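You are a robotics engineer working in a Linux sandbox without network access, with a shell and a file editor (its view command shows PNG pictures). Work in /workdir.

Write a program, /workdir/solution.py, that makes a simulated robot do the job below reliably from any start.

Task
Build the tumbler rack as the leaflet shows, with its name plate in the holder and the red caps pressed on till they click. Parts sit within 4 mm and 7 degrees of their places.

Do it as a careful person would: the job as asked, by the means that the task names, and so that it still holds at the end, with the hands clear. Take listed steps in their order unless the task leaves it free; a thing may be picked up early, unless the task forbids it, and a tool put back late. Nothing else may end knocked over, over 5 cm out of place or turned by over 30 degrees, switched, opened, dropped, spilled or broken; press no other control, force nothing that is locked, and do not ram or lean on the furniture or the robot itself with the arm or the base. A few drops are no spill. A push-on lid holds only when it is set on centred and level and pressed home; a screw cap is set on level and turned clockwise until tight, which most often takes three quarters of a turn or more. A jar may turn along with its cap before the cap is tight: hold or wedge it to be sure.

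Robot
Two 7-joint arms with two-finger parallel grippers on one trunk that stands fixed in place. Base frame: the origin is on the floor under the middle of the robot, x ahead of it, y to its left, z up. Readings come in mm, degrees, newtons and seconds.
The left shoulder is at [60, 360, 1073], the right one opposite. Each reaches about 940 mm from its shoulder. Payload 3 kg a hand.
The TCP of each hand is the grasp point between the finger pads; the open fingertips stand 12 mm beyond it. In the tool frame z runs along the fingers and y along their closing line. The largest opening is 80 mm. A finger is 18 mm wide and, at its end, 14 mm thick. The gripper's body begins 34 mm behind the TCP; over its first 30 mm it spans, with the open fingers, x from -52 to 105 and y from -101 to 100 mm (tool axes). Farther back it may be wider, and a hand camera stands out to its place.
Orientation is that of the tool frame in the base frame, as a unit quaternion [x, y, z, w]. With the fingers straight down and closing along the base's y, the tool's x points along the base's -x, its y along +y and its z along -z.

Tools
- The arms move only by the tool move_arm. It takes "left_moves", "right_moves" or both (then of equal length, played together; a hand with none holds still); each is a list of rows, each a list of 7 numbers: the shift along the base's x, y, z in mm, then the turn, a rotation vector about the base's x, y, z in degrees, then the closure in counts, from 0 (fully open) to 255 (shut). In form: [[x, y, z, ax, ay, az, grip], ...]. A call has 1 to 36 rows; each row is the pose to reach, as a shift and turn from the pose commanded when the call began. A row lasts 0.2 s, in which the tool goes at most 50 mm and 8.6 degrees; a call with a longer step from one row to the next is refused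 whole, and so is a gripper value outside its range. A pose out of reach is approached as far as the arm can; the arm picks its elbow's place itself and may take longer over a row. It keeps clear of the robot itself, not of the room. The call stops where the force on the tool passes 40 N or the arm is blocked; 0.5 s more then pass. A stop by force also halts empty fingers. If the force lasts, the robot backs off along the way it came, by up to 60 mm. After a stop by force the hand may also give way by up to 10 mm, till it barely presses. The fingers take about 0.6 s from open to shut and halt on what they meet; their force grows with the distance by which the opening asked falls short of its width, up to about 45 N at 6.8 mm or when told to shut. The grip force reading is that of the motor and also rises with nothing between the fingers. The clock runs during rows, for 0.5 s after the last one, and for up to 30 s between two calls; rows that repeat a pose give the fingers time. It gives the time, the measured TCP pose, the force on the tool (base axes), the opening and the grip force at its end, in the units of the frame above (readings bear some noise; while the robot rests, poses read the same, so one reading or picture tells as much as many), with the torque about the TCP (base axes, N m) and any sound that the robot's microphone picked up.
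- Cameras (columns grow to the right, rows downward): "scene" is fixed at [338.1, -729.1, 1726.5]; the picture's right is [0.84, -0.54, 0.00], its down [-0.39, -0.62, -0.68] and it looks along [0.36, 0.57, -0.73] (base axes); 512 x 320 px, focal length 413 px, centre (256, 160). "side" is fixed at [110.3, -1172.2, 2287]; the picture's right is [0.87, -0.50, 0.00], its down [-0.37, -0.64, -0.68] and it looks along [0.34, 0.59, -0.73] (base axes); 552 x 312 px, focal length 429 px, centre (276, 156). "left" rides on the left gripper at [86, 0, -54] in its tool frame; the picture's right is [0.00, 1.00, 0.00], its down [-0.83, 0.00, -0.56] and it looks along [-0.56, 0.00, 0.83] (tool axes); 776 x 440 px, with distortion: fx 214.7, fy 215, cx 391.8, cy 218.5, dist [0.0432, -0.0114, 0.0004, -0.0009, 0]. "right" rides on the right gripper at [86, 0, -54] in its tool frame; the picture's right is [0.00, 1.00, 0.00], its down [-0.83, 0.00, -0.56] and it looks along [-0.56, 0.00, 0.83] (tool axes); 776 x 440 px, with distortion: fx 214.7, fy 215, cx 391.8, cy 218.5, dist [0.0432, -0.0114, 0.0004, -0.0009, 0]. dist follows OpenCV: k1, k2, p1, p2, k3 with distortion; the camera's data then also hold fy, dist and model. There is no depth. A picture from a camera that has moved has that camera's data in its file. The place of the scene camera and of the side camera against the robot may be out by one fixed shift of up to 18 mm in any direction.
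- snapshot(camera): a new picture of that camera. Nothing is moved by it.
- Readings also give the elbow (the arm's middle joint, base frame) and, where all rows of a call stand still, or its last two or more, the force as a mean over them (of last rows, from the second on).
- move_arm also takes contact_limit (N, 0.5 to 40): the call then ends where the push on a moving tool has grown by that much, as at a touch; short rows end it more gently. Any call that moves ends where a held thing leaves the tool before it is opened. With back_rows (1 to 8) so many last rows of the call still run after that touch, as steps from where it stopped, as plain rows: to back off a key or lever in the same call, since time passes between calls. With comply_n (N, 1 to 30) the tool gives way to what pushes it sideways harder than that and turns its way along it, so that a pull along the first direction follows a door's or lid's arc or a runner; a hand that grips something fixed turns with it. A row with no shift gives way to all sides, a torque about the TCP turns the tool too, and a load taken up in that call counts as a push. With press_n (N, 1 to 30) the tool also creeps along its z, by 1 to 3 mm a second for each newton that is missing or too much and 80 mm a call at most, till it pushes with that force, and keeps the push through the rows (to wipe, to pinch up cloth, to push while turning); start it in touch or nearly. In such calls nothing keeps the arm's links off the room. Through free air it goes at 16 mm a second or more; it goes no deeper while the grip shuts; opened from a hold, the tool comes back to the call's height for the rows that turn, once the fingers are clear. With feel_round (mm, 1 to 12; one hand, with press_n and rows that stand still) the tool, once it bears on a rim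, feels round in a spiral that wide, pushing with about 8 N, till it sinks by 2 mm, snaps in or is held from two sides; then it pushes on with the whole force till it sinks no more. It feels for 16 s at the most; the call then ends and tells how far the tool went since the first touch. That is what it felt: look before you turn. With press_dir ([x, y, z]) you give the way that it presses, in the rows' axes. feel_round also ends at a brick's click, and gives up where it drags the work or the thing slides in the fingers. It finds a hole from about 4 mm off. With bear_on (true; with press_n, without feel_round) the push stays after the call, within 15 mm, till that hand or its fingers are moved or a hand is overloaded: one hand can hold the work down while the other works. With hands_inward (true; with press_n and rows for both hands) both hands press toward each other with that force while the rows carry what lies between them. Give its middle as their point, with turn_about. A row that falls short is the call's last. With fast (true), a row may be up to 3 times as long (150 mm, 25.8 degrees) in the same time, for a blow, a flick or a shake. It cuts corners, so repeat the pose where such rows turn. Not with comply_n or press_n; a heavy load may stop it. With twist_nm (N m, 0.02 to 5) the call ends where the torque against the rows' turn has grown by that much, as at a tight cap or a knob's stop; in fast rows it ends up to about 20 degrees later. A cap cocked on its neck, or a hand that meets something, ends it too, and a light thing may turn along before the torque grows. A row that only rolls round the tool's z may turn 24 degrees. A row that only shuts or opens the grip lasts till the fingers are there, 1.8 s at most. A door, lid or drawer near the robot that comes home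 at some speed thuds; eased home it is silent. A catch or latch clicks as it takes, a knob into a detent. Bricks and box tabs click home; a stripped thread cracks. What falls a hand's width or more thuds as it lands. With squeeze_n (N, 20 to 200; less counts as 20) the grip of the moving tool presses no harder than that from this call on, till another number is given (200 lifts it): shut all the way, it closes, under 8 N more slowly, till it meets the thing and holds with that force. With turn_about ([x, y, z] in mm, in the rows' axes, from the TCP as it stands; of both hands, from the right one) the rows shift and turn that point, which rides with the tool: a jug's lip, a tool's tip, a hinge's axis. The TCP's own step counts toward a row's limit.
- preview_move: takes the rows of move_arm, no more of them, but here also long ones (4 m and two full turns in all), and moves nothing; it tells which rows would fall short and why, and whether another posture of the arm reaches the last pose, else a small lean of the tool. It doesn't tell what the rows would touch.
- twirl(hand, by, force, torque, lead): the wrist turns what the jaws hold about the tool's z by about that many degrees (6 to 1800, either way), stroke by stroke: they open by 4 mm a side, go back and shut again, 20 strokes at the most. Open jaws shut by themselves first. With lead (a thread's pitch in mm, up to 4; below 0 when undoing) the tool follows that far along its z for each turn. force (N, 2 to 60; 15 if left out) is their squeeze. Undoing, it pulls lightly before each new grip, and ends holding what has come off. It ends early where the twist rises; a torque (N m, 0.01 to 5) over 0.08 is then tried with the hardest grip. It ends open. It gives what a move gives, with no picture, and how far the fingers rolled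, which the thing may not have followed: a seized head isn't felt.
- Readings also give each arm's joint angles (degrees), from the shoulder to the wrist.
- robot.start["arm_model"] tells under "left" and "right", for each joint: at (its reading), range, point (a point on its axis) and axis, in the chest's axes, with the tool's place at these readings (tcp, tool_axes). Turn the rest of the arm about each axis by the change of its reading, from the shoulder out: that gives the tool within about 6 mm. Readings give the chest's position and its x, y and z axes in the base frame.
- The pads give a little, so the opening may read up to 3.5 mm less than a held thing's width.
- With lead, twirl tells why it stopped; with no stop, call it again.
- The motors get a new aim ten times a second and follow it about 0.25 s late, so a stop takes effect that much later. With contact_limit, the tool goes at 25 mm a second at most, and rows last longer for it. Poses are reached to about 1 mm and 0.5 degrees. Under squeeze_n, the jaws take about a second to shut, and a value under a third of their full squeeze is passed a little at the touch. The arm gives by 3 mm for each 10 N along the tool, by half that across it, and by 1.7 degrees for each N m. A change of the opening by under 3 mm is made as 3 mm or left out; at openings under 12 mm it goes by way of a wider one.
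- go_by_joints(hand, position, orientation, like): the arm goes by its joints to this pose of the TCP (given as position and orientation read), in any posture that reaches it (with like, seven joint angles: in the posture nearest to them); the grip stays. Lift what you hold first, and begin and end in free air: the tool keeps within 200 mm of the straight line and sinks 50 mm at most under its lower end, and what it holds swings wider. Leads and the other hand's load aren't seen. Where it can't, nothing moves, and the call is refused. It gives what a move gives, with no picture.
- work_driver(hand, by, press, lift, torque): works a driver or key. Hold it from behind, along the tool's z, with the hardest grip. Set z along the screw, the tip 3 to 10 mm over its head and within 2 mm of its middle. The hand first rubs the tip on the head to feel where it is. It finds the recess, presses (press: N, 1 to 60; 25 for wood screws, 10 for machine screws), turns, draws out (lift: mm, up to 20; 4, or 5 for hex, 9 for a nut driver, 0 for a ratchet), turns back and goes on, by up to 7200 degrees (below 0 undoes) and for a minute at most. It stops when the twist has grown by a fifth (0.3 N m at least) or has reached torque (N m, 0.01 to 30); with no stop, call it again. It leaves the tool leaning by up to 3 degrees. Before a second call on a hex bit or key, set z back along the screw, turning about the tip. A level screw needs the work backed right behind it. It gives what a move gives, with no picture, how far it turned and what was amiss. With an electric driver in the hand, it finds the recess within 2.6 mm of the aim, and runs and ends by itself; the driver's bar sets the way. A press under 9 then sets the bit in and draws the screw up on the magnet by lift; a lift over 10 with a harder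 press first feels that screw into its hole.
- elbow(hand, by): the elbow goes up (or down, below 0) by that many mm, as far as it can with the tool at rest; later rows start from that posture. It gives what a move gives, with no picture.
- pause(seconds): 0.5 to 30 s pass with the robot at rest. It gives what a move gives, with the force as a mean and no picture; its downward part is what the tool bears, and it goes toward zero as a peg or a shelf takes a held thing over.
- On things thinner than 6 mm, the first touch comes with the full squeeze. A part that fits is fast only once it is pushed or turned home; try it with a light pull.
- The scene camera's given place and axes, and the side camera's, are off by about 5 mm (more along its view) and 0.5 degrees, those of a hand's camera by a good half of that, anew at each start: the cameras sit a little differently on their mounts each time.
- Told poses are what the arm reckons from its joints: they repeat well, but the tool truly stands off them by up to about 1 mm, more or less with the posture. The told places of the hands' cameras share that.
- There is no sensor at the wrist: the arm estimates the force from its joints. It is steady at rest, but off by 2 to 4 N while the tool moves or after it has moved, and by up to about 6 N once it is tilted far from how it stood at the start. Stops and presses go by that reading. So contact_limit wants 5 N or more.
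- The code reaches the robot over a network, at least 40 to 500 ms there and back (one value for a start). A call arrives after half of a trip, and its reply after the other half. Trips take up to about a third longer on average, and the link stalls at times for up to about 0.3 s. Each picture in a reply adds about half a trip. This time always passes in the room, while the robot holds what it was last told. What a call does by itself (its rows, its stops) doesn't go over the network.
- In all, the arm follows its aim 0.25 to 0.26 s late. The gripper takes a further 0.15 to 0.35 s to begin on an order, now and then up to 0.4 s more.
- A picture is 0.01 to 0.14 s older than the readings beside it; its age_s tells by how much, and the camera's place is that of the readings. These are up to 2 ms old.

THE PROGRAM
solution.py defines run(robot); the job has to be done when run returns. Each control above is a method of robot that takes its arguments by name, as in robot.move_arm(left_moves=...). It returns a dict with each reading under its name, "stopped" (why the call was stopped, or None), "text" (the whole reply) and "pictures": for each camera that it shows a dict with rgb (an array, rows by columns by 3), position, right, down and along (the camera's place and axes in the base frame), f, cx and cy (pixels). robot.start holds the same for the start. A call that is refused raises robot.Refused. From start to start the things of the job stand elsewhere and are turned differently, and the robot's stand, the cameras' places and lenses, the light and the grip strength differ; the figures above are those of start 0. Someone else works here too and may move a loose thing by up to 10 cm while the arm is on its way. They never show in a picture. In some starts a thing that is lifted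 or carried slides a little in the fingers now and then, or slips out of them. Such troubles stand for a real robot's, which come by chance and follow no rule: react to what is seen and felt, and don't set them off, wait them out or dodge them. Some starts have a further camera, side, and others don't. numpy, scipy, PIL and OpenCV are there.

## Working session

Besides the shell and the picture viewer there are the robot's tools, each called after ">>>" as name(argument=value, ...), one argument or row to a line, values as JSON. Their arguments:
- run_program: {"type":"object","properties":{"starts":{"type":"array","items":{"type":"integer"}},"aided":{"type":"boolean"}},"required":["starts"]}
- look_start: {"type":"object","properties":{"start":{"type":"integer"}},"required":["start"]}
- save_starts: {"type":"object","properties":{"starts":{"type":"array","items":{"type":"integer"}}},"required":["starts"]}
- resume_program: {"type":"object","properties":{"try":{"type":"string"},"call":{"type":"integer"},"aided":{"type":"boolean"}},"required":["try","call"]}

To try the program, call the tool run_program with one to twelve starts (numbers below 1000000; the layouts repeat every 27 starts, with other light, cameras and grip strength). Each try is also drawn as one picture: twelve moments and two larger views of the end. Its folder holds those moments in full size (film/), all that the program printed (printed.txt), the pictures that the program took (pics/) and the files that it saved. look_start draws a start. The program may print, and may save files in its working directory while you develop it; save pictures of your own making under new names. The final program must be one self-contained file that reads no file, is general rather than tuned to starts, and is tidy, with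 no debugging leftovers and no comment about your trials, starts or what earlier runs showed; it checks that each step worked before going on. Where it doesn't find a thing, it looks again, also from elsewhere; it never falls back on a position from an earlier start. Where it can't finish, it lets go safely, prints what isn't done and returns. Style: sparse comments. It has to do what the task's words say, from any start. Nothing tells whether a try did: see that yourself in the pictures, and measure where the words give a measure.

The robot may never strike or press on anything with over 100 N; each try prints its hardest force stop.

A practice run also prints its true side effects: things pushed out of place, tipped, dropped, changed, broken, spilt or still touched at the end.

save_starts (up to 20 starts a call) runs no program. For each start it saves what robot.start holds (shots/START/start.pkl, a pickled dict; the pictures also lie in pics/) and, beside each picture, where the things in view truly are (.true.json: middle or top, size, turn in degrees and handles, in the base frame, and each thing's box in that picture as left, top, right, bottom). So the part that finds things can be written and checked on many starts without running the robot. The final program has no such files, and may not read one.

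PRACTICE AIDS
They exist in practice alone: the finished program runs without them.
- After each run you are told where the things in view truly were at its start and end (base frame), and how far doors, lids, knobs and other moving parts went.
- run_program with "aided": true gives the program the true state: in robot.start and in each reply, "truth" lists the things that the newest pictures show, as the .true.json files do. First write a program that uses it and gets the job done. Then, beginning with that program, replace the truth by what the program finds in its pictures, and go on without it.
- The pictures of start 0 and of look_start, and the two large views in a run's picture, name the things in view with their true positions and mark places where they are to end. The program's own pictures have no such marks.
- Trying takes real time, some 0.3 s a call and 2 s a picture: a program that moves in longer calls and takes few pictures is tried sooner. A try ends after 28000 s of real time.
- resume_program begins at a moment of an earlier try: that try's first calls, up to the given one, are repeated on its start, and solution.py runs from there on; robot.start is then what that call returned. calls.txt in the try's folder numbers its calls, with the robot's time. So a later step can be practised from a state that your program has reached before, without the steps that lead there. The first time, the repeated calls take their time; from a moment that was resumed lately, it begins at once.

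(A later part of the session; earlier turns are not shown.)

```bash
cd /workdir; cat src/80_build*
```

```text
# ---------------------------------------------------------------- the job

PARK = {hand: tool_at((540, 430 * side, 1010)) for hand, side in SIDE.items()}
LOOKOUTS = ((620, 180, 20), (750, 240, 95), (770, 440, 20), (800, 280, -10), (610, 20, 0), (740, 90, 55), (620, 380, 30))
HOVER = 12.0
CAP_PRESS = 30.0
PATIENCE = 5


def lookout(hand, x, y, inward, attempt):
    return tool_at((x - 20 * (attempt % 4), y * SIDE[hand], 985 + 12 * (attempt % 3)), -inward * SIDE[hand])


class Builder:
    def __init__(self, robot):
        self.arms = Arms(robot)
        self.scene = Scene(self.arms)
        self.held = {}  # the part in a hand, posed in the tool's frame
        self.shunned = {hand: [] for hand in HANDS}  # tool poses that did not work
        self.last_seen = np.zeros(3)
        self.searches = itertools.count()

    # Getting about

    def body(self, hand):
        held = self.held.get(hand)
        gap = max(self.arms.gap(hand), self.arms.opening[hand])
        return join([hand_boxes(round(gap)), box(-9, 9, -gap / 2, gap / 2, -34, 12), held.boxes if held else NO_BOXES])

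    def route(self, hand, goal):
        """The rows to a pose, and the room that hand and arm take along them."""
        body = self.body(hand)
        rows = route(hand, self.arms.aim[hand], goal, body, self.scene.obstacles(), hand in self.held)
        return rows, join([placed(pose, body) for pose in rows] + [arm_boxes(hand, pose) for pose in rows])

    def park(self, hand):
        if not close_to(self.arms.aim[hand], PARK[hand], 15, 10):
            self.check(self.arms.play({hand: self.route(hand, PARK[hand])[0]}))
            self.arms.unwind(hand)

    def travel(self, hand, goal, felt=0):
        """Goes to a pose; the last felt millimetres down to it are gone by touch."""
        rows, room = self.route(hand, raised(goal, felt))
        if clearance(room, self.arms.boxes(OTHER[hand])) < 25:
            self.park(OTHER[hand])
        self.check(self.arms.play({hand: rows}))
        if not close_to(self.arms.tool(hand), rows[-1], 5, 3):
            self.shunned[hand].append(goal)
            raise Setback(f"the {hand} arm fell short")
        if felt:
            self.check(self.arms.move(hand, goal, contact_limit=9))

    def mind_forearm(self, hand, *poses):
        """Gives up nearby poses at which the forearm, turned as it is now, would touch something."""
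        last_joint = self.arms.reading[hand + "_joint angles"][6]
        boxes = join(wrist_boxes(hand, pose, last_joint) for pose in poses)
        if clearance(boxes, join([self.scene.ground, self.scene.screens()])) < 3:
            self.shunned[hand] += poses[:1] * 3
            raise Setback(f"the {hand} forearm has no room")

    def check(self, stopped, expected=False):
        """Raises a setback if a held part is gone or if a move ended early where that is not expected."""
        for hand, held in list(self.held.items()):
            self.last_seen = apply(self.arms.tool(hand), held.middle)
            if self.arms.gap(hand) < 2 or "left the tool" in (stopped or ""):
                del self.held[hand]
                raise Setback(f"the {held.shape.name} slipped out")
        if stopped and not expected:
            raise Setback("an arm was stopped")

    # Looking round

    def look_from(self, hand, pose):
        self.arms.opening[hand] = OPEN
        self.travel(hand, pose)
        return self.scene.look(hand)

    def watch(self, hand, point):
        """A picture by this hand of the point, taken along the other hand's closing line if it can be."""
        arms = self.arms
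        other = OTHER[hand]
        closing = arms.tool(other)[:3, 1]
        busy = join([arms.boxes(other), placed(arms.tool(other), self.body(other))])
        things = self.scene.screens()
        choices = []
        for heading, distance, height in itertools.product(range(-135, 136, 15), (190, 230, 280), (50, 90, 140)):
            ahead = turn(Z * heading)[:3, 0]
            tool = tool_at(point - distance * ahead + height * Z, heading, 30)
            cost = (strain(hand, tool) - 5 * abs(ahead @ closing) + (distance + height) / 50
                    + norm(step_between(arms.aim[hand], tool)) / 300)
            choices.append((cost, tool))
        for cost, tool in sorted(choices, key=lambda choice: choice[0]):
            room = join([placed(tool, hand_boxes(OPEN)), arm_boxes(hand, tool)])
            if cost < np.inf and min(clearance(room, busy), clearance(room, things)) > 35:
                rows, room = self.route(hand, tool)
                if clearance(room, busy) > 25 and arms.can_follow(hand, [tool]):
                    arms.opening[hand] = OPEN
                    self.check(arms.play({hand: rows}))
                    return [self.scene.look(hand)]
        return []

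    def survey(self):
        scene, views, attempt = self.scene, [], next(self.searches)
        for place in LOOKOUTS[:4]:
            self.check(self.arms.move_both({hand: [lookout(hand, *place, attempt)] * 2 for hand in HANDS}))
            views += [scene.look(hand) for hand in HANDS]
        scene.map_table(views)
        scene.find_in_stands(views)
        self.last_seen = scene.mats["right"][:3, 3]
        for shape in (POST, CAP):
            scene.find_scattered(shape, [view for view in views if view.hand == "right"], self.last_seen, 330)
        return True

    def seek_rack(self):
        scene, attempt = self.scene, next(self.searches)
        for place, hand in itertools.product(sorted(LOOKOUTS, key=lambda place: place[1])[:3], HANDS):
            if scene.rack_missed and hand not in self.held:
                scene.shows_rack(self.look_from(hand, lookout(hand, *place, attempt)), scene.floor[:3, 3])

    def seek(self, shape):
        """Looks from ever more places, and ever farther round, until all parts of this shape are found."""
        scene, views, attempt = self.scene, [], next(self.searches)
        places = sorted(((hand, lookout(hand, *place, attempt)) for hand in HANDS for place in LOOKOUTS),
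                        key=lambda place: norm(apply(place[1], -40 * X) - self.last_seen))
        for count, radius in ((3, 230), (5, 330), (8, 500), (14, 1200)):
            for hand, pose in sorted(places[len(views):count], key=lambda place: place[0]):
                views.append(self.look_from(hand, pose))
            scene.shows_rack(min(views, key=lambda view: norm(view.eye - scene.floor[:3, 3])), scene.floor[:3, 3])
            scene.follow_mats(views)
            scene.forget_absent(views)
            scene.find_in_stands(views)
            scene.find_scattered(shape, views, self.last_seen, radius)
            if not scene.missing(shape):
                break
        for later in STEPS[STEPS.index(shape) + 1:]:
            scene.find_scattered(later, views, self.last_seen, radius)
        scene.panel_lost = shape in PANELS and scene.missing(shape) > 0

    # Handling the parts

    def touch(self, hand, start, end):
        """Sets the fingertips on a thing that is to be dragged."""
        self.mind_forearm(hand, start, end)
        self.travel(hand, raised(start, 10))
        self.arms.move(hand, raised(start, -4), contact_limit=6)

    def drag(self, hand, start, end, force):
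        """Draws the touched thing along, a little too far as the arm gives; tells whether it came."""
        arms = self.arms
        lead = force / 3 * unit(step_between(start, end)[:3]) + Z * (arms.aim[hand][2, 3] - start[2, 3])
        stopped = arms.move(hand, moved(end, lead), stride=7, press_n=force, press_dir=[0, 0, -1])
        arms.withdraw(hand, 110 * Z)
        return not stopped

    def approach(self, plan, out):
        """Stands off a part and measures it again; from then on it counts as disturbed and the pose as tried."""
        hand, part, grasp = plan[:3]
        self.last_seen = part.middle
        self.arms.opening[hand] = min(grasp.opening, OPEN)
        self.shunned[hand].append(part.pose @ grasp.pose)
        self.travel(hand, moved(part.pose @ grasp.pose, out * STAND_OFF))
        self.scene.loose.remove(part)
        self.scene.confirm(self.scene.look(hand), part)
        return part.pose @ grasp.pose

    def shove(self, plan):
        step = step_between(plan.part.pose, plan.target)
        start = self.approach(plan, Z)
        self.touch(plan.hand, start, moved(start, step))
        self.drag(plan.hand, start, moved(start, step), 7)
        self.last_seen = plan.part.middle + step[:3]

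    def draw_floor_near(self):
        """Slides the floor under the fingertips to where both arms reach all of it."""
        scene, arms = self.scene, self.arms
        goal = scene.work_place()
        off = step_between(scene.floor, goal)
        LOG('floor off', off)  # DEV
        hand = min(HANDS, key=lambda h: (len(self.shunned[h]), -SIDE[h] * (scene.floor[1, 3] + 30)))
        if off[0] > -10 and abs(off[1]) < 12 and abs(off[5]) < 7 or self.shunned[hand]:
            return True
        spot = inv(goal) @ tool_at(goal[:3, 3] + [-2 * GRID, 0, FLOOR_TOP + 12])
        arms.opening[hand] = 4 * GRID - 10
        self.travel(hand, raised(scene.floor @ spot, 110))
        scene.register(scene.look(hand), scene.floor[:3, 3])
        start, end = scene.floor @ spot, scene.work_place() @ spot
        self.touch(hand, start, end)
        scene.register(scene.look(hand), start[:3, 3])
        if not close_to(scene.floor @ spot, start, 5, 4):
            raise Setback("the rack floor is no longer where it was")
        if self.drag(hand, start, end, 10):
            scene.floor = end @ inv(spot)
        else:
            self.shunned[hand].append(start)
        scene.register(scene.look(hand), scene.floor[:3, 3])
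        return False

    def reachable(self, hand, *poses):
        """Asks the robot whether the arm gets to each pose in turn; one that it does not get to is shunned."""
        path = []
        for pose in poses:
            path += [raised(pose, STAND_OFF), pose, raised(pose, STAND_OFF)]
            if not self.arms.can_follow(hand, path):
                self.shunned[hand] += [pose] * 3
                return False
        return True

    def choose(self, shape):
        """The best plan for the part in hand, or else for a loose one."""
        for _ in range(12):
            planner = Planner(self.scene, shape, self.shunned)
            ways = planner.openings()
            for hand, held in self.held.items():
                grasp = Grasp(inv(held.pose), round(self.arms.gap(hand)), OPEN, 0)
                ways = planner.onward(Plan(hand, Part(shape, self.arms.tool(hand) @ held.pose), grasp))
            _, plan = cheapest(ways)
            cost = _  # DEV
            if not plan:
                return None
            pick, place = plan.part.pose @ plan.grasp.pose, plan.target @ plan.grasp.pose
            LOG('PLAN' if not self.held else ' plan', shape.name, plan.hand, cost, 'from', plan.part.pose, 'to', plan.target, 'seat' if plan.seat else 'HANDOVER' if plan.next_grasp else 'SPOT' if plan.grasp.width else 'SHOVE', 'grasp', plan.grasp.pose[:3, 3], plan.grasp[1:3], lean_and_heading(plan.hand, pick).round(), lean_and_heading(plan.hand, place).round(), spare_reach(plan.hand, pick), spare_reach(plan.hand, place))  # DEV
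            self.park(OTHER[plan.hand])
            if self.reachable(plan.hand, *[pick] * (not self.held), place):
                return plan
        return None

    def take(self, plan):
        scene, arms = self.scene, self.arms
        hand, part, grasp = plan[:3]
        out = way_out(part.pose @ grasp.pose)
        self.approach(plan, out)
        poses = straddle(plan)
        self.mind_forearm(hand, *poses)
        above = min(max((corners(part.boxes) - poses[0][:3, 3]) @ out) + 22, STAND_OFF - 5)
        self.check(arms.move(hand, moved(poses[0], out * above), stride=15))
        for pose in poses:
            if pose is poses[0]:
                arms.move_exactly(hand, moved(pose, out * (above - 3)), pose, contact_limit=8)
            else:
                arms.move_exactly(hand, pose, stride=3, contact_limit=8)
            if step_between(pose, arms.tool(hand))[:3] @ out > 2.5:
                raise Setback(f"the fingers did not get round the {part.shape.name}")
        self.seize(hand, part, grasp)
        self.shunned[hand].pop()
        self.check(arms.nudge(hand, Z * 28, stride=10))
        if plan.seat and part.shape in PANELS and any(other.shape in PANELS for other in scene.loose):
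            self.slew(plan)

    def slew(self, plan):
        """Turns a panel askew before it goes over the others, so that it cannot get wedged between them."""
        hand, tool = plan.hand, self.arms.aim[plan.hand]
        swing = lean_and_heading(hand, plan.target @ plan.grasp.pose)[3] - lean_and_heading(hand, tool)[3]
        askew = moved(tool, np.r_[0, 0, 68, 0, 0, 35 if swing > 35 else -35])
        if self.scene.level(plan.part.middle) == TABLE + MAT_TOP and strain(hand, askew) < 3:
            self.travel(hand, askew)

    def seize(self, hand, part, grasp):
        arms = self.arms
        arms.grip(hand, 0)
        if not max(0.65 * grasp.width - 1, grasp.width - 14) < arms.gap(hand) < grasp.width + 4:
            raise Setback(f"the fingers missed the {part.shape.name}")
        self.held[hand] = Part(part.shape, clamped(part.shape, inv(arms.tool(hand)) @ part.pose, arms.gap(hand)))

    def release(self, hand, direction=None):
        arms = self.arms
        self.held.pop(hand, None)
        arms.grip(hand, arms.gap(hand) + 13)
        direction = way_out(arms.tool(hand)) if direction is None else direction
        arms.withdraw(hand, 65 * direction)

    def measure_held(self, hand, views, play=0.3):
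        held, tool = self.held[hand], self.arms.tool(hand)
        fit = fit_held(held.shape, held.pose, tool, self.arms.gap(hand), views, self.scene.screens(), play)
        LOG('  held', fit.score, np.array(fit.scores) * 100, fit.count, step_between(held.pose @ shift(*held.shape.middle), inv(tool) @ fit.pose @ shift(*held.shape.middle)), fit.doubt, fit.state[6:])  # DEV
        if fit.score > 0.45:
            held.pose = inv(tool) @ fit.pose
        return fit

    def hand_over(self, plan):
        arms, scene = self.arms, self.scene
        giver, taker, grasp = plan.hand, OTHER[plan.hand], plan.next_grasp
        held, waiting = self.held[giver], plan.target @ grasp.pose @ shift(z=-STAND_OFF)
        self.travel(giver, plan.target @ plan.grasp.pose)
        path = [waiting @ shift(z=-60), waiting]
        if not arms.can_follow(taker, path + [plan.target @ grasp.pose]):
            self.shunned[taker] += [plan.target @ grasp.pose] * 3
            return
        arms.opening[taker] = min(grasp.width + 20, OPEN)
        self.check(arms.play({taker: halting(taker, [arms.aim[taker], *path])}))
        fit = self.measure_held(giver, [scene.look(giver), scene.look(taker)], play=1.2)
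        if close_to(fit.pose @ grasp.pose, plan.target @ grasp.pose, 12, 8):
            part = Part(held.shape, moved(fit.pose, fit.view_shifts[1]))
            self.check(arms.move_exactly(taker, part.pose @ grasp.pose @ shift(z=-35)))
            self.check(arms.move_exactly(taker, part.pose @ grasp.pose, contact_limit=8))
            self.seize(taker, part, grasp)
            self.release(giver, -arms.tool(giver)[:3, 2])
            giver, taker = taker, giver
        self.check(arms.nudge(taker, -80 * arms.tool(taker)[:3, 2]))

    def sight(self, hand, point, watched):
        """Measures the held part against the rack, and returns the rack's pose as this hand has it."""
        scene, held, tool = self.scene, self.held[hand], self.arms.tool(hand)
        views = self.watch(OTHER[hand], apply(tool, held.middle)) if watched else []
        own, screens = scene.look(hand), grown(placed(tool, held.boxes), 3)
        if not any(scene.shows_rack(view, point, screens) for view in [own, *views]):
            raise Setback("the rack is not seen")
        floor = scene.register(own, point, screens, just_seen=True)
        views = list(scene.aligned(views, point, screens))
        for view in views:
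            view.camera = floor @ inv(scene.floor) @ view.camera
        self.measure_held(hand, [*views, own])
        return floor

    def height_over(self, hand, target):
        return (self.arms.tool(hand) @ self.held[hand].pose)[2, 3] - target[2, 3]

    def lower(self, hand, target, depth):
        arms, goal = self.arms, target @ inv(self.held[hand].pose)
        self.mind_forearm(hand, goal)
        self.check(arms.move_exactly(hand, raised(goal, depth + 9), raised(goal, depth + 5)))
        self.check(arms.move_exactly(hand, raised(goal, depth + 2), raised(goal, -3), contact_limit=10), expected=True)
        LOG('  lowered', step_between(target, arms.tool(hand) @ self.held[hand].pose))  # DEV

    def insert(self, plan):
        scene, arms = self.scene, self.arms
        hand, seat = plan.hand, plan.seat
        held, place, planned = self.held[hand], inv(scene.floor) @ plan.target, plan.target @ plan.grasp.pose
        self.travel(hand, raised(planned, seat.depth + HOVER), felt=10)
        seat.tries += 1
        target = self.sight(hand, plan.target[:3, 3] + Z * seat.depth, seat.tries > 1 or seat.shape.period == 180) @ place
        if not close_to(target @ inv(held.pose), planned, 10, 7):
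            return
        arms.clicked = False
        self.lower(hand, target, seat.depth)
        short = self.height_over(hand, target)
        if seat.shape is CAP and short < seat.depth - 2:
            self.check(arms.play({hand: [arms.aim[hand]] * 8}, press_n=CAP_PRESS, press_dir=[0, 0, -1]), expected=True)
            LOG('  pressed', step_between(target, arms.tool(hand) @ held.pose), arms.clicked)  # DEV
        if seat.shape is CAP and arms.clicked:
            seat.filled = True
            self.release(hand)
        elif seat.shape is not CAP and -2.3 < short < 3:
            self.release(hand)
            self.verify(hand, seat)
        else:
            held.tries += 1
            self.shunned[hand] += [planned] * (seat.tries > 1)
            self.check(arms.withdraw(hand, Z * (seat.depth + HOVER - short)))

    def verify(self, hand, seat):
        scene, views = self.scene, []
        point, room = apply(scene.floor, seat.middle), placed(scene.floor, seat.boxes)
        for look in (lambda: [scene.look(hand)], lambda: self.watch(OTHER[hand], point)):
            views += scene.aligned(look(), point, room)
            part, off = scene.inspect(views, seat) if views else (None, np.inf)
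            if off < 3:
                seat.filled = True
                return
        scene.loose += [part] if part else []
        raise Setback(f"the {seat.shape.name} is not in its place")

    def set_down(self, plan):
        self.travel(plan.hand, raised(plan.target @ plan.grasp.pose, 25))
        self.measure_held(plan.hand, [self.scene.look(plan.hand)])
        self.lower(plan.hand, plan.target, 5)
        self.release(plan.hand)
        self.scene.loose.append(Part(plan.part.shape, plan.target))

    def put_aside(self, hand):
        """Puts the held part down as it hangs, on the nearest free place."""
        scene, arms, body = self.scene, self.arms, self.body(hand)
        tool = arms.tool(hand)
        if tool[2, 2] > -0.6:
            tool = tool_at(tool[:3, 3], lean_and_heading(hand, tool)[3])
        low = raised(tool, TABLE + 25 - corners(placed(tool, body))[:, 2].min())
        offsets = lattice((600, -400), (800, 400), 40).reshape(-1, 2) + (0, scene.floor[1, 3]) - low[:2, 3]
        for spot in (shift(*offset) @ low for offset in sorted(offsets, key=norm)):
            if strain(hand, spot) < np.inf and clearance(placed(spot, grown(body, 25)), scene.screens()) > 0:
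                self.travel(hand, spot)
                break
        self.check(arms.nudge(hand, Z * (TABLE - arms.aim[hand][2, 3]), contact_limit=6), expected=True)
        self.release(hand)

    def back_off(self):
        """Frees the hands after a setback."""
        arms, things = self.arms, self.scene.obstacles()
        for hand in HANDS:
            with contextlib.suppress(Setback):
                if hand in self.held:
                    self.check(arms.withdraw(hand, 35 * Z))
                    self.measure_held(hand, [self.scene.look(hand)])
            if hand not in self.held and (not arms.opening[hand]
                                          or clearance(placed(arms.tool(hand), self.body(hand)), things) < 10):
                self.release(hand)

    def advance(self, shape, wanted):
        """Takes one step with a part of this shape; true once fewer than wanted are left to fit."""
        if not self.held: LOG.mark(self.scene)  # DEV
        if self.scene.rack_missed > 1:
            self.seek_rack()
        if not self.held and self.scene.missing(shape):
            self.seek(shape)
        if len(self.scene.open_seats(shape)) < wanted:
            return True
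        plan = all(held.tries < 4 for held in self.held.values()) and self.choose(shape)
        if not plan:
            for hand in list(self.held):
                self.put_aside(hand)
            self.scene.loose = [part for part in self.scene.loose if part.shape is not shape]
            raise Setback(f"no way is found to bring the next {shape.name} to its place")
        if not plan.grasp.width:
            self.shove(plan)
        elif not self.held:
            self.take(plan)
        elif plan.seat:
            self.insert(plan)
        elif plan.next_grasp:
            self.hand_over(plan)
        else:
            self.set_down(plan)
        return len(self.scene.open_seats(shape)) < wanted

    def persist(self, action, rounds):
        """Repeats an action until it reports that it is done, unless one setback keeps coming back."""
        setbacks = collections.Counter()
        for _ in range(rounds):
            try:
                if action():
                    return
            except (Setback, ValueError) as setback:
                print(f"Setback: {setback}.")
                LOG('SETBACK', setback, '' if isinstance(setback, Setback) else traceback.format_exc())  # DEV
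                self.back_off()
                setbacks[str(setback)] += 1
                if setbacks[str(setback)] > PATIENCE:
                    break
        raise Setback("too many tries have failed")

    def build(self):
        if self.arms.reading['time_s'] > 1:  # DEV
            name = min(os.listdir('/workdir/resume'), key=lambda n: abs(float(n[:-4]) - self.arms.reading['time_s'])); LOG('RESUME', name, self.arms.reading['time_s'])  # DEV
            LOG.restore(self.scene, pickle.load(open('/workdir/resume/' + name, 'rb'))); self.survey = lambda: True  # DEV
            if any(seat.filled for seat in self.scene.seats): self.draw_floor_near = lambda: True  # DEV
        self.persist(self.survey, 4)
        LOG.mark(self.scene)  # DEV
        with contextlib.suppress(Setback):
            self.persist(self.draw_floor_near, 6)
        for shape in STEPS:
            self.last_seen = self.scene.mats["left" if shape in PANELS else "right"][:3, 3]
            while wanted := len(self.scene.open_seats(shape)):
                self.persist(functools.partial(self.advance, shape, wanted), 40)

    def finish(self):
        for hand in list(self.held):
            with contextlib.suppress(Setback):
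                self.put_aside(hand)
        for hand in HANDS:
            with contextlib.suppress(Setback):
                self.back_off()
                self.park(hand)
        undone = collections.Counter(seat.shape.name for seat in self.scene.seats if not seat.filled)
        print("Not fitted: " + ", ".join(f"{n} x {name}" for name, n in undone.items()) if undone else "The rack is built.")


def run(robot):
    robot = LOG.start(robot)  # DEV
    builder = Builder(robot)
    try:
        builder.build()
    except Setback as setback:
        print(f"Giving up: {setback}.")
    finally:
        builder.finish()
```

```bash
cd /workdir; cat src/60_scene*
```

```text
# ---------------------------------------------------------------- what is where

class Part:
    def __init__(self, shape, pose):
        self.shape, self.pose, self.tries = shape, pose, 0

    @property
    def boxes(self):
        return placed(self.pose, self.shape.boxes)

    @property
    def middle(self):
        return apply(self.pose, self.shape.middle)


class Seat(Part):
    """A part's place in the floor's frame; depth is the way from its first touch to home."""

    def __init__(self, shape, depth, x, y, z, yaw=0.0):
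        super().__init__(shape, upright(x, y, z, yaw))
        self.depth, self.filled = depth, False

    def misfit(self, pose):
        return norm(apply(pose, self.shape.middle) - self.middle) + np.radians(tilt_of(pose)) * self.shape.high[0] / 2

    def holds(self, pose):
        """Whether a part so posed is at least partly in this seat."""
        offs = pose[:3, 3] - self.pose[:3, 3], apply(pose, self.shape.middle) - self.middle
        return (tilt_of(pose) < (45 if self.shape is PLATE else 20)
                and any(norm(off[:2]) < 8 and -4 < off[2] < self.depth for off in offs))


def lies_over(points, pose, shape):
    return (abs(apply(inv(pose), points)[..., :2]) < shape.high[:2]).all(-1)


def rack_seats():
    foot = FLOOR_TOP - TENON
    return ([Seat(PLATE, TENON, -142, 0, foot, 90)]
            + [Seat(POST, TENON, x, y, foot) for x, y in square(POST_PITCH)]
            + [Seat(WALL, 80, x, y, FLOOR_TOP, 90 * bool(x)) for x, y in fourfold([(POST_PITCH, 0)])]
            + [Seat(LOWER, 79, x, 0, FLOOR_TOP, 90) for x in (-NOTCH, NOTCH)]
            + [Seat(UPPER, 79, 0, y, FLOOR_TOP) for y in (-NOTCH, NOTCH)]
            + [Seat(CAP, PEG_TOP - POST_TOP, x, y, foot + POST_TOP) for x, y in square(POST_PITCH)])


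# What stands on the mats, in a mat's frame, and the furniture, from the table's front right corner.
PANEL_SLOTS = [shift(0, 31 * (k - 3.5), MAT_TOP) for k in range(8)]
PLATE_SLOT = upright(-90, 0, MAT_TOP, 90)
COMBS = join(box(x - 9, x + 9, -117, 117, 0, 34) for x in (-74, 74))
NESTS = join([box(77, 103, y - 13, y + 13, 0, 26.5) for y in (-93, -31, 31, 93)] + [box(-98, -82, -26, 26, 0, 22)])
TABLE_TOP = box(0, 800, 0, 1250, -60, 0)
FURNITURE = join([box(275, 600, -200, 23, 0, 86), box(330, 560, -200, -60, 0, 180), box(368, 520, 1010, 1250, 0, 50),
                  box(40, 285, 1108, 1250, 0, 60), placed(shift(x=412) @ turn(Y * 30), box(0, 10, 280, 800, 0, 330))])
LAUNDRY = {"red": box(290, 590, -330, -25, 0, 150), "green": join([box(60, 270, 1005, 1108, 0, 4), FURNITURE[3:4]])}


class Scene:
    def __init__(self, arms):
        self.arms = arms
        self.mounts = dict.fromkeys(HANDS, MOUNT)
        self.seats, self.loose, self.mats = rack_seats(), [], {}
        self.floor = self.corner = None
        self.panel_lost = False  # it might be standing on top of the rack
        self.rack_missed = 0  # in how many pictures in a row

    @property
    def ground(self):
        return join([placed(self.corner, TABLE_TOP)] + [placed(mat, MAT.boxes) for mat in self.mats.values()])

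    @property
    def fixtures(self):
        return join(map(placed, (self.mats["left"], self.mats["right"], self.corner), (COMBS, NESTS, FURNITURE)))

    @property
    def clutter(self):
        return grown(placed(self.corner, join([FURNITURE, LAUNDRY["green"]])), 8)

    def look(self, hand):
        picture = self.arms.robot.snapshot(camera=hand)["pictures"][hand]
        tool = self.arms.tool(hand)
        fingers = placed(tool, grown(join([finger_boxes(self.arms.gap(hand) + 4), PALM[:1]]), 2))
        view = View(picture, tool @ self.mounts[hand], join([fingers, self.arms.boxes(OTHER[hand])]))
        view.hand, view.tool = hand, tool
        LOG.view(view, self)  # DEV
        return view

    def level(self, points):
        on_mat = sum(lies_over(points, mat, MAT) for mat in self.mats.values())
        return TABLE + np.maximum(FLOOR_TOP * lies_over(points, self.floor, FLOOR), MAT_TOP * on_mat)

    def is_safe(self, point):
        """Whether a part lying there is well on the table and within reach."""
        return (apply(inv(self.corner), point)[:2] > 35).all() and point[0] < 920

    def rack(self):
        """The floor with the parts that sit on it."""
        parts = [seat for seat in self.seats if seat.filled]
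        return Shape("rack", "tan", [FLOOR.edges, HOLDER.edges] + [placed_edges(p.pose, p.shape.edges) for p in parts],
                     [FLOOR.boxes] + [p.boxes for p in parts])

    def rack_boxes(self):
        return placed(self.floor, join([FLOOR.boxes] + [seat.boxes for seat in self.seats if seat.filled]))

    def work_place(self):
        """Where the floor is best built on: squared up, as near as it is borne, and between the mats."""
        pose = upright(0, 0, self.floor[2, 3], 90 * round(yaw_of(self.floor) / 90))
        outline = apply(pose, corners(FLOOR.boxes))
        right = apply(self.mats["right"], corners(MAT.boxes))[:, 1].max() - outline[:, 1].min() + 14
        left = apply(self.mats["left"], corners(MAT.boxes))[:, 1].min() - outline[:, 1].max() - 14
        x = self.corner[0, 3] + 12 - min(apply(pose, seat.middle)[0] for seat in self.seats)
        return shift(min(x, self.floor[0, 3]), np.clip(0, right, left) if right < left else (right + left) / 2) @ pose

    def parts(self, without=None):
        seated = [Part(s.shape, self.floor @ s.pose) for s in self.seats if s.filled and s is not without]
        return [Part(FLOOR, self.floor)] + seated + [part for part in self.loose if part is not without]

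    def screens(self, without=None):
        return join([self.fixtures] + [part.boxes for part in self.parts(without)])

    def obstacles(self):
        if self.corner is None:
            return NO_BOXES
        return join([self.ground, self.screens()]
                    + [placed(self.floor, box(-150, 150, -150, 150, 0, 195))] * self.panel_lost)

    def open_seats(self, shape):
        return [seat for seat in self.seats if seat.shape is shape and not seat.filled]

    def plate_slots(self):
        return self.mats["right"] @ PLATE_SLOT, self.floor @ self.seats[0].pose

    def at_hand(self, shape):
        return [part for part in self.loose if part.shape is shape]

    def missing(self, shape):
        return len(self.open_seats(shape)) - len(self.at_hand(shape))

    def map_table(self, views):
        """Finds the floor, the mats and the table's corner, and sets the cameras right by the floor."""
        fits = [(view, find_floor(view)) for view in views]
        fits = [(view, fit.pose) for view, fit in fits if fit.score > 0.68 and fit.count > 300]
        if any(sum(view.hand == hand for view, _ in fits) < 2 for hand in HANDS):
            raise Setback("the rack floor is not found")
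        fits = [(view, pose @ turn(Z * 90 * round(wrap(yaw_of(fits[0][1]) - yaw_of(pose)) / 90))) for view, pose in fits]
        sides = [turn(Z * yaw) for yaw in (0, 90, 180, 270)]
        scores = [sum(Fit(HOLDER, pose @ side, [view], (0.5, 0.5, 0.5, 0.1, 0.1, 0.1), reaches=(2,)).score ** 2
                      for view, pose in fits) for side in sides]
        LOG('holder', np.array(scores))  # DEV
        side = sides[int(np.argmax(scores))]
        self.mounts, self.floor, misfit = calibrate([(v.hand, v.tool, inv(v.camera) @ pose @ side) for v, pose in fits])
        if misfit > 6 or max(scores) < 1.3 * sorted(scores)[-2]:
            raise Setback("the pictures of the rack floor do not agree")
        for view in views:
            view.camera = view.tool @ self.mounts[view.hand]
        for hand, side in SIDE.items():
            fit = find_mat(views, sorted((0, 640 * side)), placed(self.floor, FLOOR.boxes))
            LOG('mat', fit.pose, fit.score)  # DEV
            if fit.score < 0.3:
                raise Setback(f"the {hand} mat is not found")
            self.mats[hand] = fit.pose
        self.corner = shift(*[find_table_edge(views, self.mats["right"], *ways) for ways in ((X, -Y), (Y, -X))], TABLE)

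    def follow_mats(self, views):
        """Notes where a mat and the parts on it now lie if it has been pushed."""
        screens = join(part.boxes for part in self.parts())
        for hand, mat in self.mats.items():
            known = Fit(MAT, mat, views, (1, 1, 0.1, 0.01, 0.01, 0.3), screens, (2,))
            found = find_mat(views, mat[1, 3] + [-260, 260], screens)
            LOG('  mat', hand, known.score, known.count, found.score, step_between(mat, found.pose))  # DEV
            if (min(known.count, found.count) > 150 and found.score > known.score + 0.1
                    and close_to(found.pose, mat, 120, 20)):
                self.mats[hand] = found.pose
                for part in self.loose:
                    if lies_over(part.middle, mat, MAT):
                        part.pose = found.pose @ inv(mat) @ part.pose

    def clashes(self, shape, pose, slack):
        """The known parts that the shape would run into; on the rack, panels of different kinds may interlock."""
        return [part for part in self.parts() if clearance(placed(pose, shape.boxes), part.boxes) < -slack
                and (part in self.loose or part.shape is shape or not (shape in PANELS and part.shape in PANELS))]

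    def has_room(self, shape, pose, slack):
        """Whether the shape could be there, given that loose parts of other shapes may have been pushed aside."""
        return (clearance(placed(pose, shape.boxes), self.ground) > -slack
                and all(part in self.loose and part.shape is not shape for part in self.clashes(shape, pose, slack)))

    def accept(self, shape, fit, views, least=0.5):
        """Notes a fitted part as loose or as sitting in a seat, if the fit is to be believed."""
        part = Part(shape, right_way_up(fit.pose, views) if shape is CAP else fit.pose)
        if shape is PLATE and not any(close_to(part.pose, slot, 6, 5) for slot in self.plate_slots()):
            name = lettering(part.pose, views, self.screens())
            part.pose = part.pose @ PLATE.swung(Y * 180 * (name < 0))
            LOG('  ink', 100 * name)  # DEV
            least = 0.72 if abs(name) > 0.015 else np.inf
        seats = [seat for seat in self.open_seats(shape) if seat.holds(inv(self.floor) @ part.pose)]
        clashes = self.clashes(shape, fit.pose, 4)
        plain = fit.score + coloured(shape, fit.pose, views, self.screens()) > 1.55 and fit.count > 120
        room = self.has_room(shape, fit.pose, 8) if plain else self.has_room(shape, fit.pose, 4) and not clashes
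        good = fit.score > least and fit.count > 30 and is_there(shape, fit, views, self.screens()) and bool(seats or room)
        LOG('  found' if good else '  not', shape.name, part.pose, fit.score, fit.count, coloured(shape, fit.pose, views, self.screens()), len(seats), [p.shape.name for p in clashes])  # DEV
        if good and seats and shape is not CAP and seats[0].misfit(inv(self.floor) @ part.pose) < 3:
            seats[0].filled = True
        elif good:
            later = STEPS[STEPS.index(shape) + 1:]
            self.loose = [other for other in self.loose if other not in clashes or other.shape not in later] + [part]
        return good

    def find_in_stands(self, views):
        """Looks for the panels in their comb, and for the plate in its stand and in its holder."""
        def nearest(pose):
            return sorted(views, key=lambda view: norm(view.eye - pose[:3, 3]))[:3]

        slots, near = [self.mats["left"] @ slot for slot in PANEL_SLOTS], nearest(self.mats["left"])
        for slot in slots:
            others = join(placed(other, WALL.boxes) for other in slots if other is not slot)
            shape = max(PANELS, key=lambda s: coloured(s, slot, near, others))
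            if self.missing(shape) > 0 and not self.clashes(shape, slot, 1):
                fit = polished(shape, lambda pose: Fit(shape, pose, near, (4, 3, 1, 1, 0.5, 2), others, (3, 2)),
                               [slot], (0, 1))
                if abs((inv(slot) @ fit.pose)[1, 3]) < 5:
                    self.accept(shape, fit, near, 0.38)
        stand, holder = self.plate_slots()
        if self.missing(PLATE) > 0:
            guesses = [stand @ shift(y=y) for y in (-3, 0, 3)]
            self.accept(PLATE, fit_loose(PLATE, guesses, nearest(stand), self.screens(), self.level), nearest(stand), 0.6)
        if self.missing(PLATE) > 0:
            self.accept(PLATE, fit_seated(PLATE, holder, nearest(holder), self.screens()), nearest(holder), 0.7)

    def evidence(self, shape, view):
        """Per pixel: a vote on a further part of this shape, and the distance up to which it holds."""
        screens = self.screens()
        if shape is PLATE:
            image = white_evidence(view, self.ground[:1], join([self.ground[1:], screens]), self.clutter)
        else:
            laundry = placed(self.corner, LAUNDRY.get(shape.colour, NO_BOXES))
            image = colour_evidence(view, shape.colour,
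                                    join([laundry] + [p.boxes for p in self.parts() if p.shape is shape]))
        if shape in (POST, PLATE):
            grid, bare = grid_seen(view, self.floor)
            image[view.shows(placed(self.floor, grown(FLOOR.boxes, 1))) & ~grid & ((image > 0) | (shape is POST))] = 0
            image[bare] = -1
        return np.dstack([cv2.GaussianBlur(np.float32(image), (0, 0), 1.2),
                          view.distances(join([view.screens, screens])) + 6])

    def find_scattered(self, shape, views, around, radius):
        space = apply(self.corner, lattice((0, 0, 0), (470, 1120, 170 if shape in PANELS else 130), 5.0).reshape(-1, 3))
        space = space[norm(space[:, :2] - around[:2]) < radius]
        space = space[~inside(space, grown(placed(self.corner, FURNITURE), [8, 8, 50]))]
        while self.missing(shape) > 0:
            screens = self.screens()
            images = [self.evidence(shape, view) for view in views]
            poses = [pose for group in likely_poses(shape, views, images, space, self.level)
                     for pose in [p for p in group if self.has_room(shape, p, 10 + shape.size[2] / 2)
                                  and coloured(shape, p, views, screens) > 0.4][:2]]
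            groups = [variants(shape, pose, self.level) for pose in poses]
            if shape is PLATE:
                groups += plates_on_edge(views, self.floor, self.clutter, (space[:, 1].min(), space[:, 1].max()))
                groups += [[slot @ shift(x, 0, z) @ PLATE.swung(Y * spin)
                            for x, z, spin in lattice((-8, 7, -32), (8, 15, 32), 8).reshape(-1, 3)]
                           for slot in self.plate_slots()]
            fits = [best_fit(fit_anywhere(shape, guess, views, (4, 4, 4, 4, 4, 8), screens) for guess in group)
                    for group in groups]
            fits = sorted((fit for fit in fits if fit.count > 30 and self.has_room(shape, fit.pose, 8)),
                          key=lambda fit: -fit.score)
            finals = (best_fit(fit_loose(shape, [end], views, screens, self.level) for end in either_end(shape, fit.pose))
                      for fit in fits[:3])
            if not any(self.accept(shape, fit, views, 0.5 + (shape in PANELS) * 18 / (fit.count + 1)) for fit in finals):
                return

    def forget_absent(self, views):
        for part in list(self.loose):
            screens = self.screens(part)
            seen = sum(view.sees(apply(part.pose, part.shape.skin), screens)[1].mean() for view in views)
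            if seen > 0.5 and coloured(part.shape, part.pose, views, screens) < 0.25:
                LOG('  forget', part.shape.name, part.pose)  # DEV
                self.loose.remove(part)

    def register(self, view, point, screens=NO_BOXES, just_seen=False):
        """The floor's pose as this picture has it, most exact near the point; if just seen, a poor fit will do."""
        rack = self.rack()
        screens = join([screens] + [part.boxes for part in self.loose])

        def fit_from(pose):
            return Fit(rack, pose, [view], (3, 3, 1.5, 0.2, 0.2, 1), screens, frame=shift(*point))

        fit = fit_from(self.floor)
        if fit.count < 25:
            LOG('  register blind')  # DEV
            return self.floor
        enough = plain = 0.62
        if fit.score < plain:
            enough = np.clip(1.55 * np.median([fit_from(shift(*off) @ self.floor).score for off in circle(14, 5)]),
                             0.42, plain)
            fit = best_fit([fit] + [fit_from(shift(*off) @ self.floor) for off in circle(2, 4)])
        if len(self.open_seats(WALL)) > 2:
            fit = on_right_bars(fit_from, fit)
        if just_seen and fit.score > 0.3 and close_to(fit.pose, self.floor, 5, 1.5):
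            LOG('  register again', view.hand, fit.score, enough, fit.count, step_between(self.floor, fit.pose))  # DEV
            return fit.pose
        if fit.score < plain:
            found = find_floor(view, rack, yaw_of(self.floor)).pose
            found = polished(rack, fit_from, [fit.pose, upright(*found[:2, 3], TABLE, yaw_of(found))], (0, 1, 5))
            if fit.score < enough or found.score > fit.score + 0.08 and found.count > 200:
                fit, enough = found, max(enough, 0.52)
        LOG('  register', view.hand, fit.score, enough, fit.count, step_between(self.floor, fit.pose))  # DEV
        self.rack_missed = self.rack_missed + 1 if fit.score < enough else 0
        if self.rack_missed:
            raise Setback("the rack is not seen")
        at = apply(inv(fit.pose), point)
        self.floor = upright(*point[:2], TABLE, yaw_of(fit.pose)) @ shift(*-at[:2])
        return fit.pose

    def shows_rack(self, view, point, screens=NO_BOXES):
        try:
            self.register(view, point, screens)
        except Setback:
            return False
        return True

    def aligned(self, views, point, screens):
        """Those of the pictures that show the rack, with their cameras set right by it."""
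        for view in views:
            with contextlib.suppress(Setback):
                seen = self.register(view, point, screens, just_seen=True)
                view.camera = self.floor @ inv(seen) @ view.camera
                yield view

    def confirm(self, view, part):
        """Measures a loose part anew."""
        screens = self.screens(part)
        lean = 0.7 if norm(step_between(part.pose, rested(part.shape, part.pose, self.level))) < 4 else 2

        def fit_from(pose):
            return Fit(part.shape, pose, [view], (2.5, 2.5, 1, lean, lean, 4), screens, frame=shift(*part.middle))

        fit = best_fit(fit_from(shift(*off) @ part.pose) for off in [(0, 0), *circle(3, 4)])
        LOG('  confirm', part.shape.name, fit.score, fit.count, coloured(part.shape, fit.pose, [view], screens), step_between(part.pose, fit.pose))  # DEV
        if not is_there(part.shape, fit, [view], screens):
            raise Setback(f"the {part.shape.name} is no longer where it was")
        part.pose = fit.pose

    def inspect(self, views, seat):
        """The part as it sits at a seat, and by how much it is out of place; None if there is none."""
        def fit_from(pose):
            return Fit(shape, pose, views, (1, 1, 3, 2, 2, 2), screens, (4, 2), pose)

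        shape, screens, home = seat.shape, self.screens(seat), self.floor @ seat.pose
        seated = fit_seated(shape, home, views, screens)
        fit = polished(shape, fit_from, [raised(home, z) for z in np.arange(0, seat.depth + 5, 5)], (2, 3, 4))
        LOG('  seated', seated.score, 'free', fit.score, step_between(home, fit.pose))  # DEV
        fit = seated if seated.score > fit.score - 0.12 else fit
        off = step_between(home @ shift(*shape.middle), fit.pose @ shift(*shape.middle))  # DEV
        LOG('  inspect', shape.name, fit.score, fit.count, coloured(shape, fit.pose, views, screens), off)  # DEV
        if is_there(shape, fit, views, screens):
            return Part(shape, fit.pose), seat.misfit(inv(self.floor) @ fit.pose)
        return None, np.inf
```

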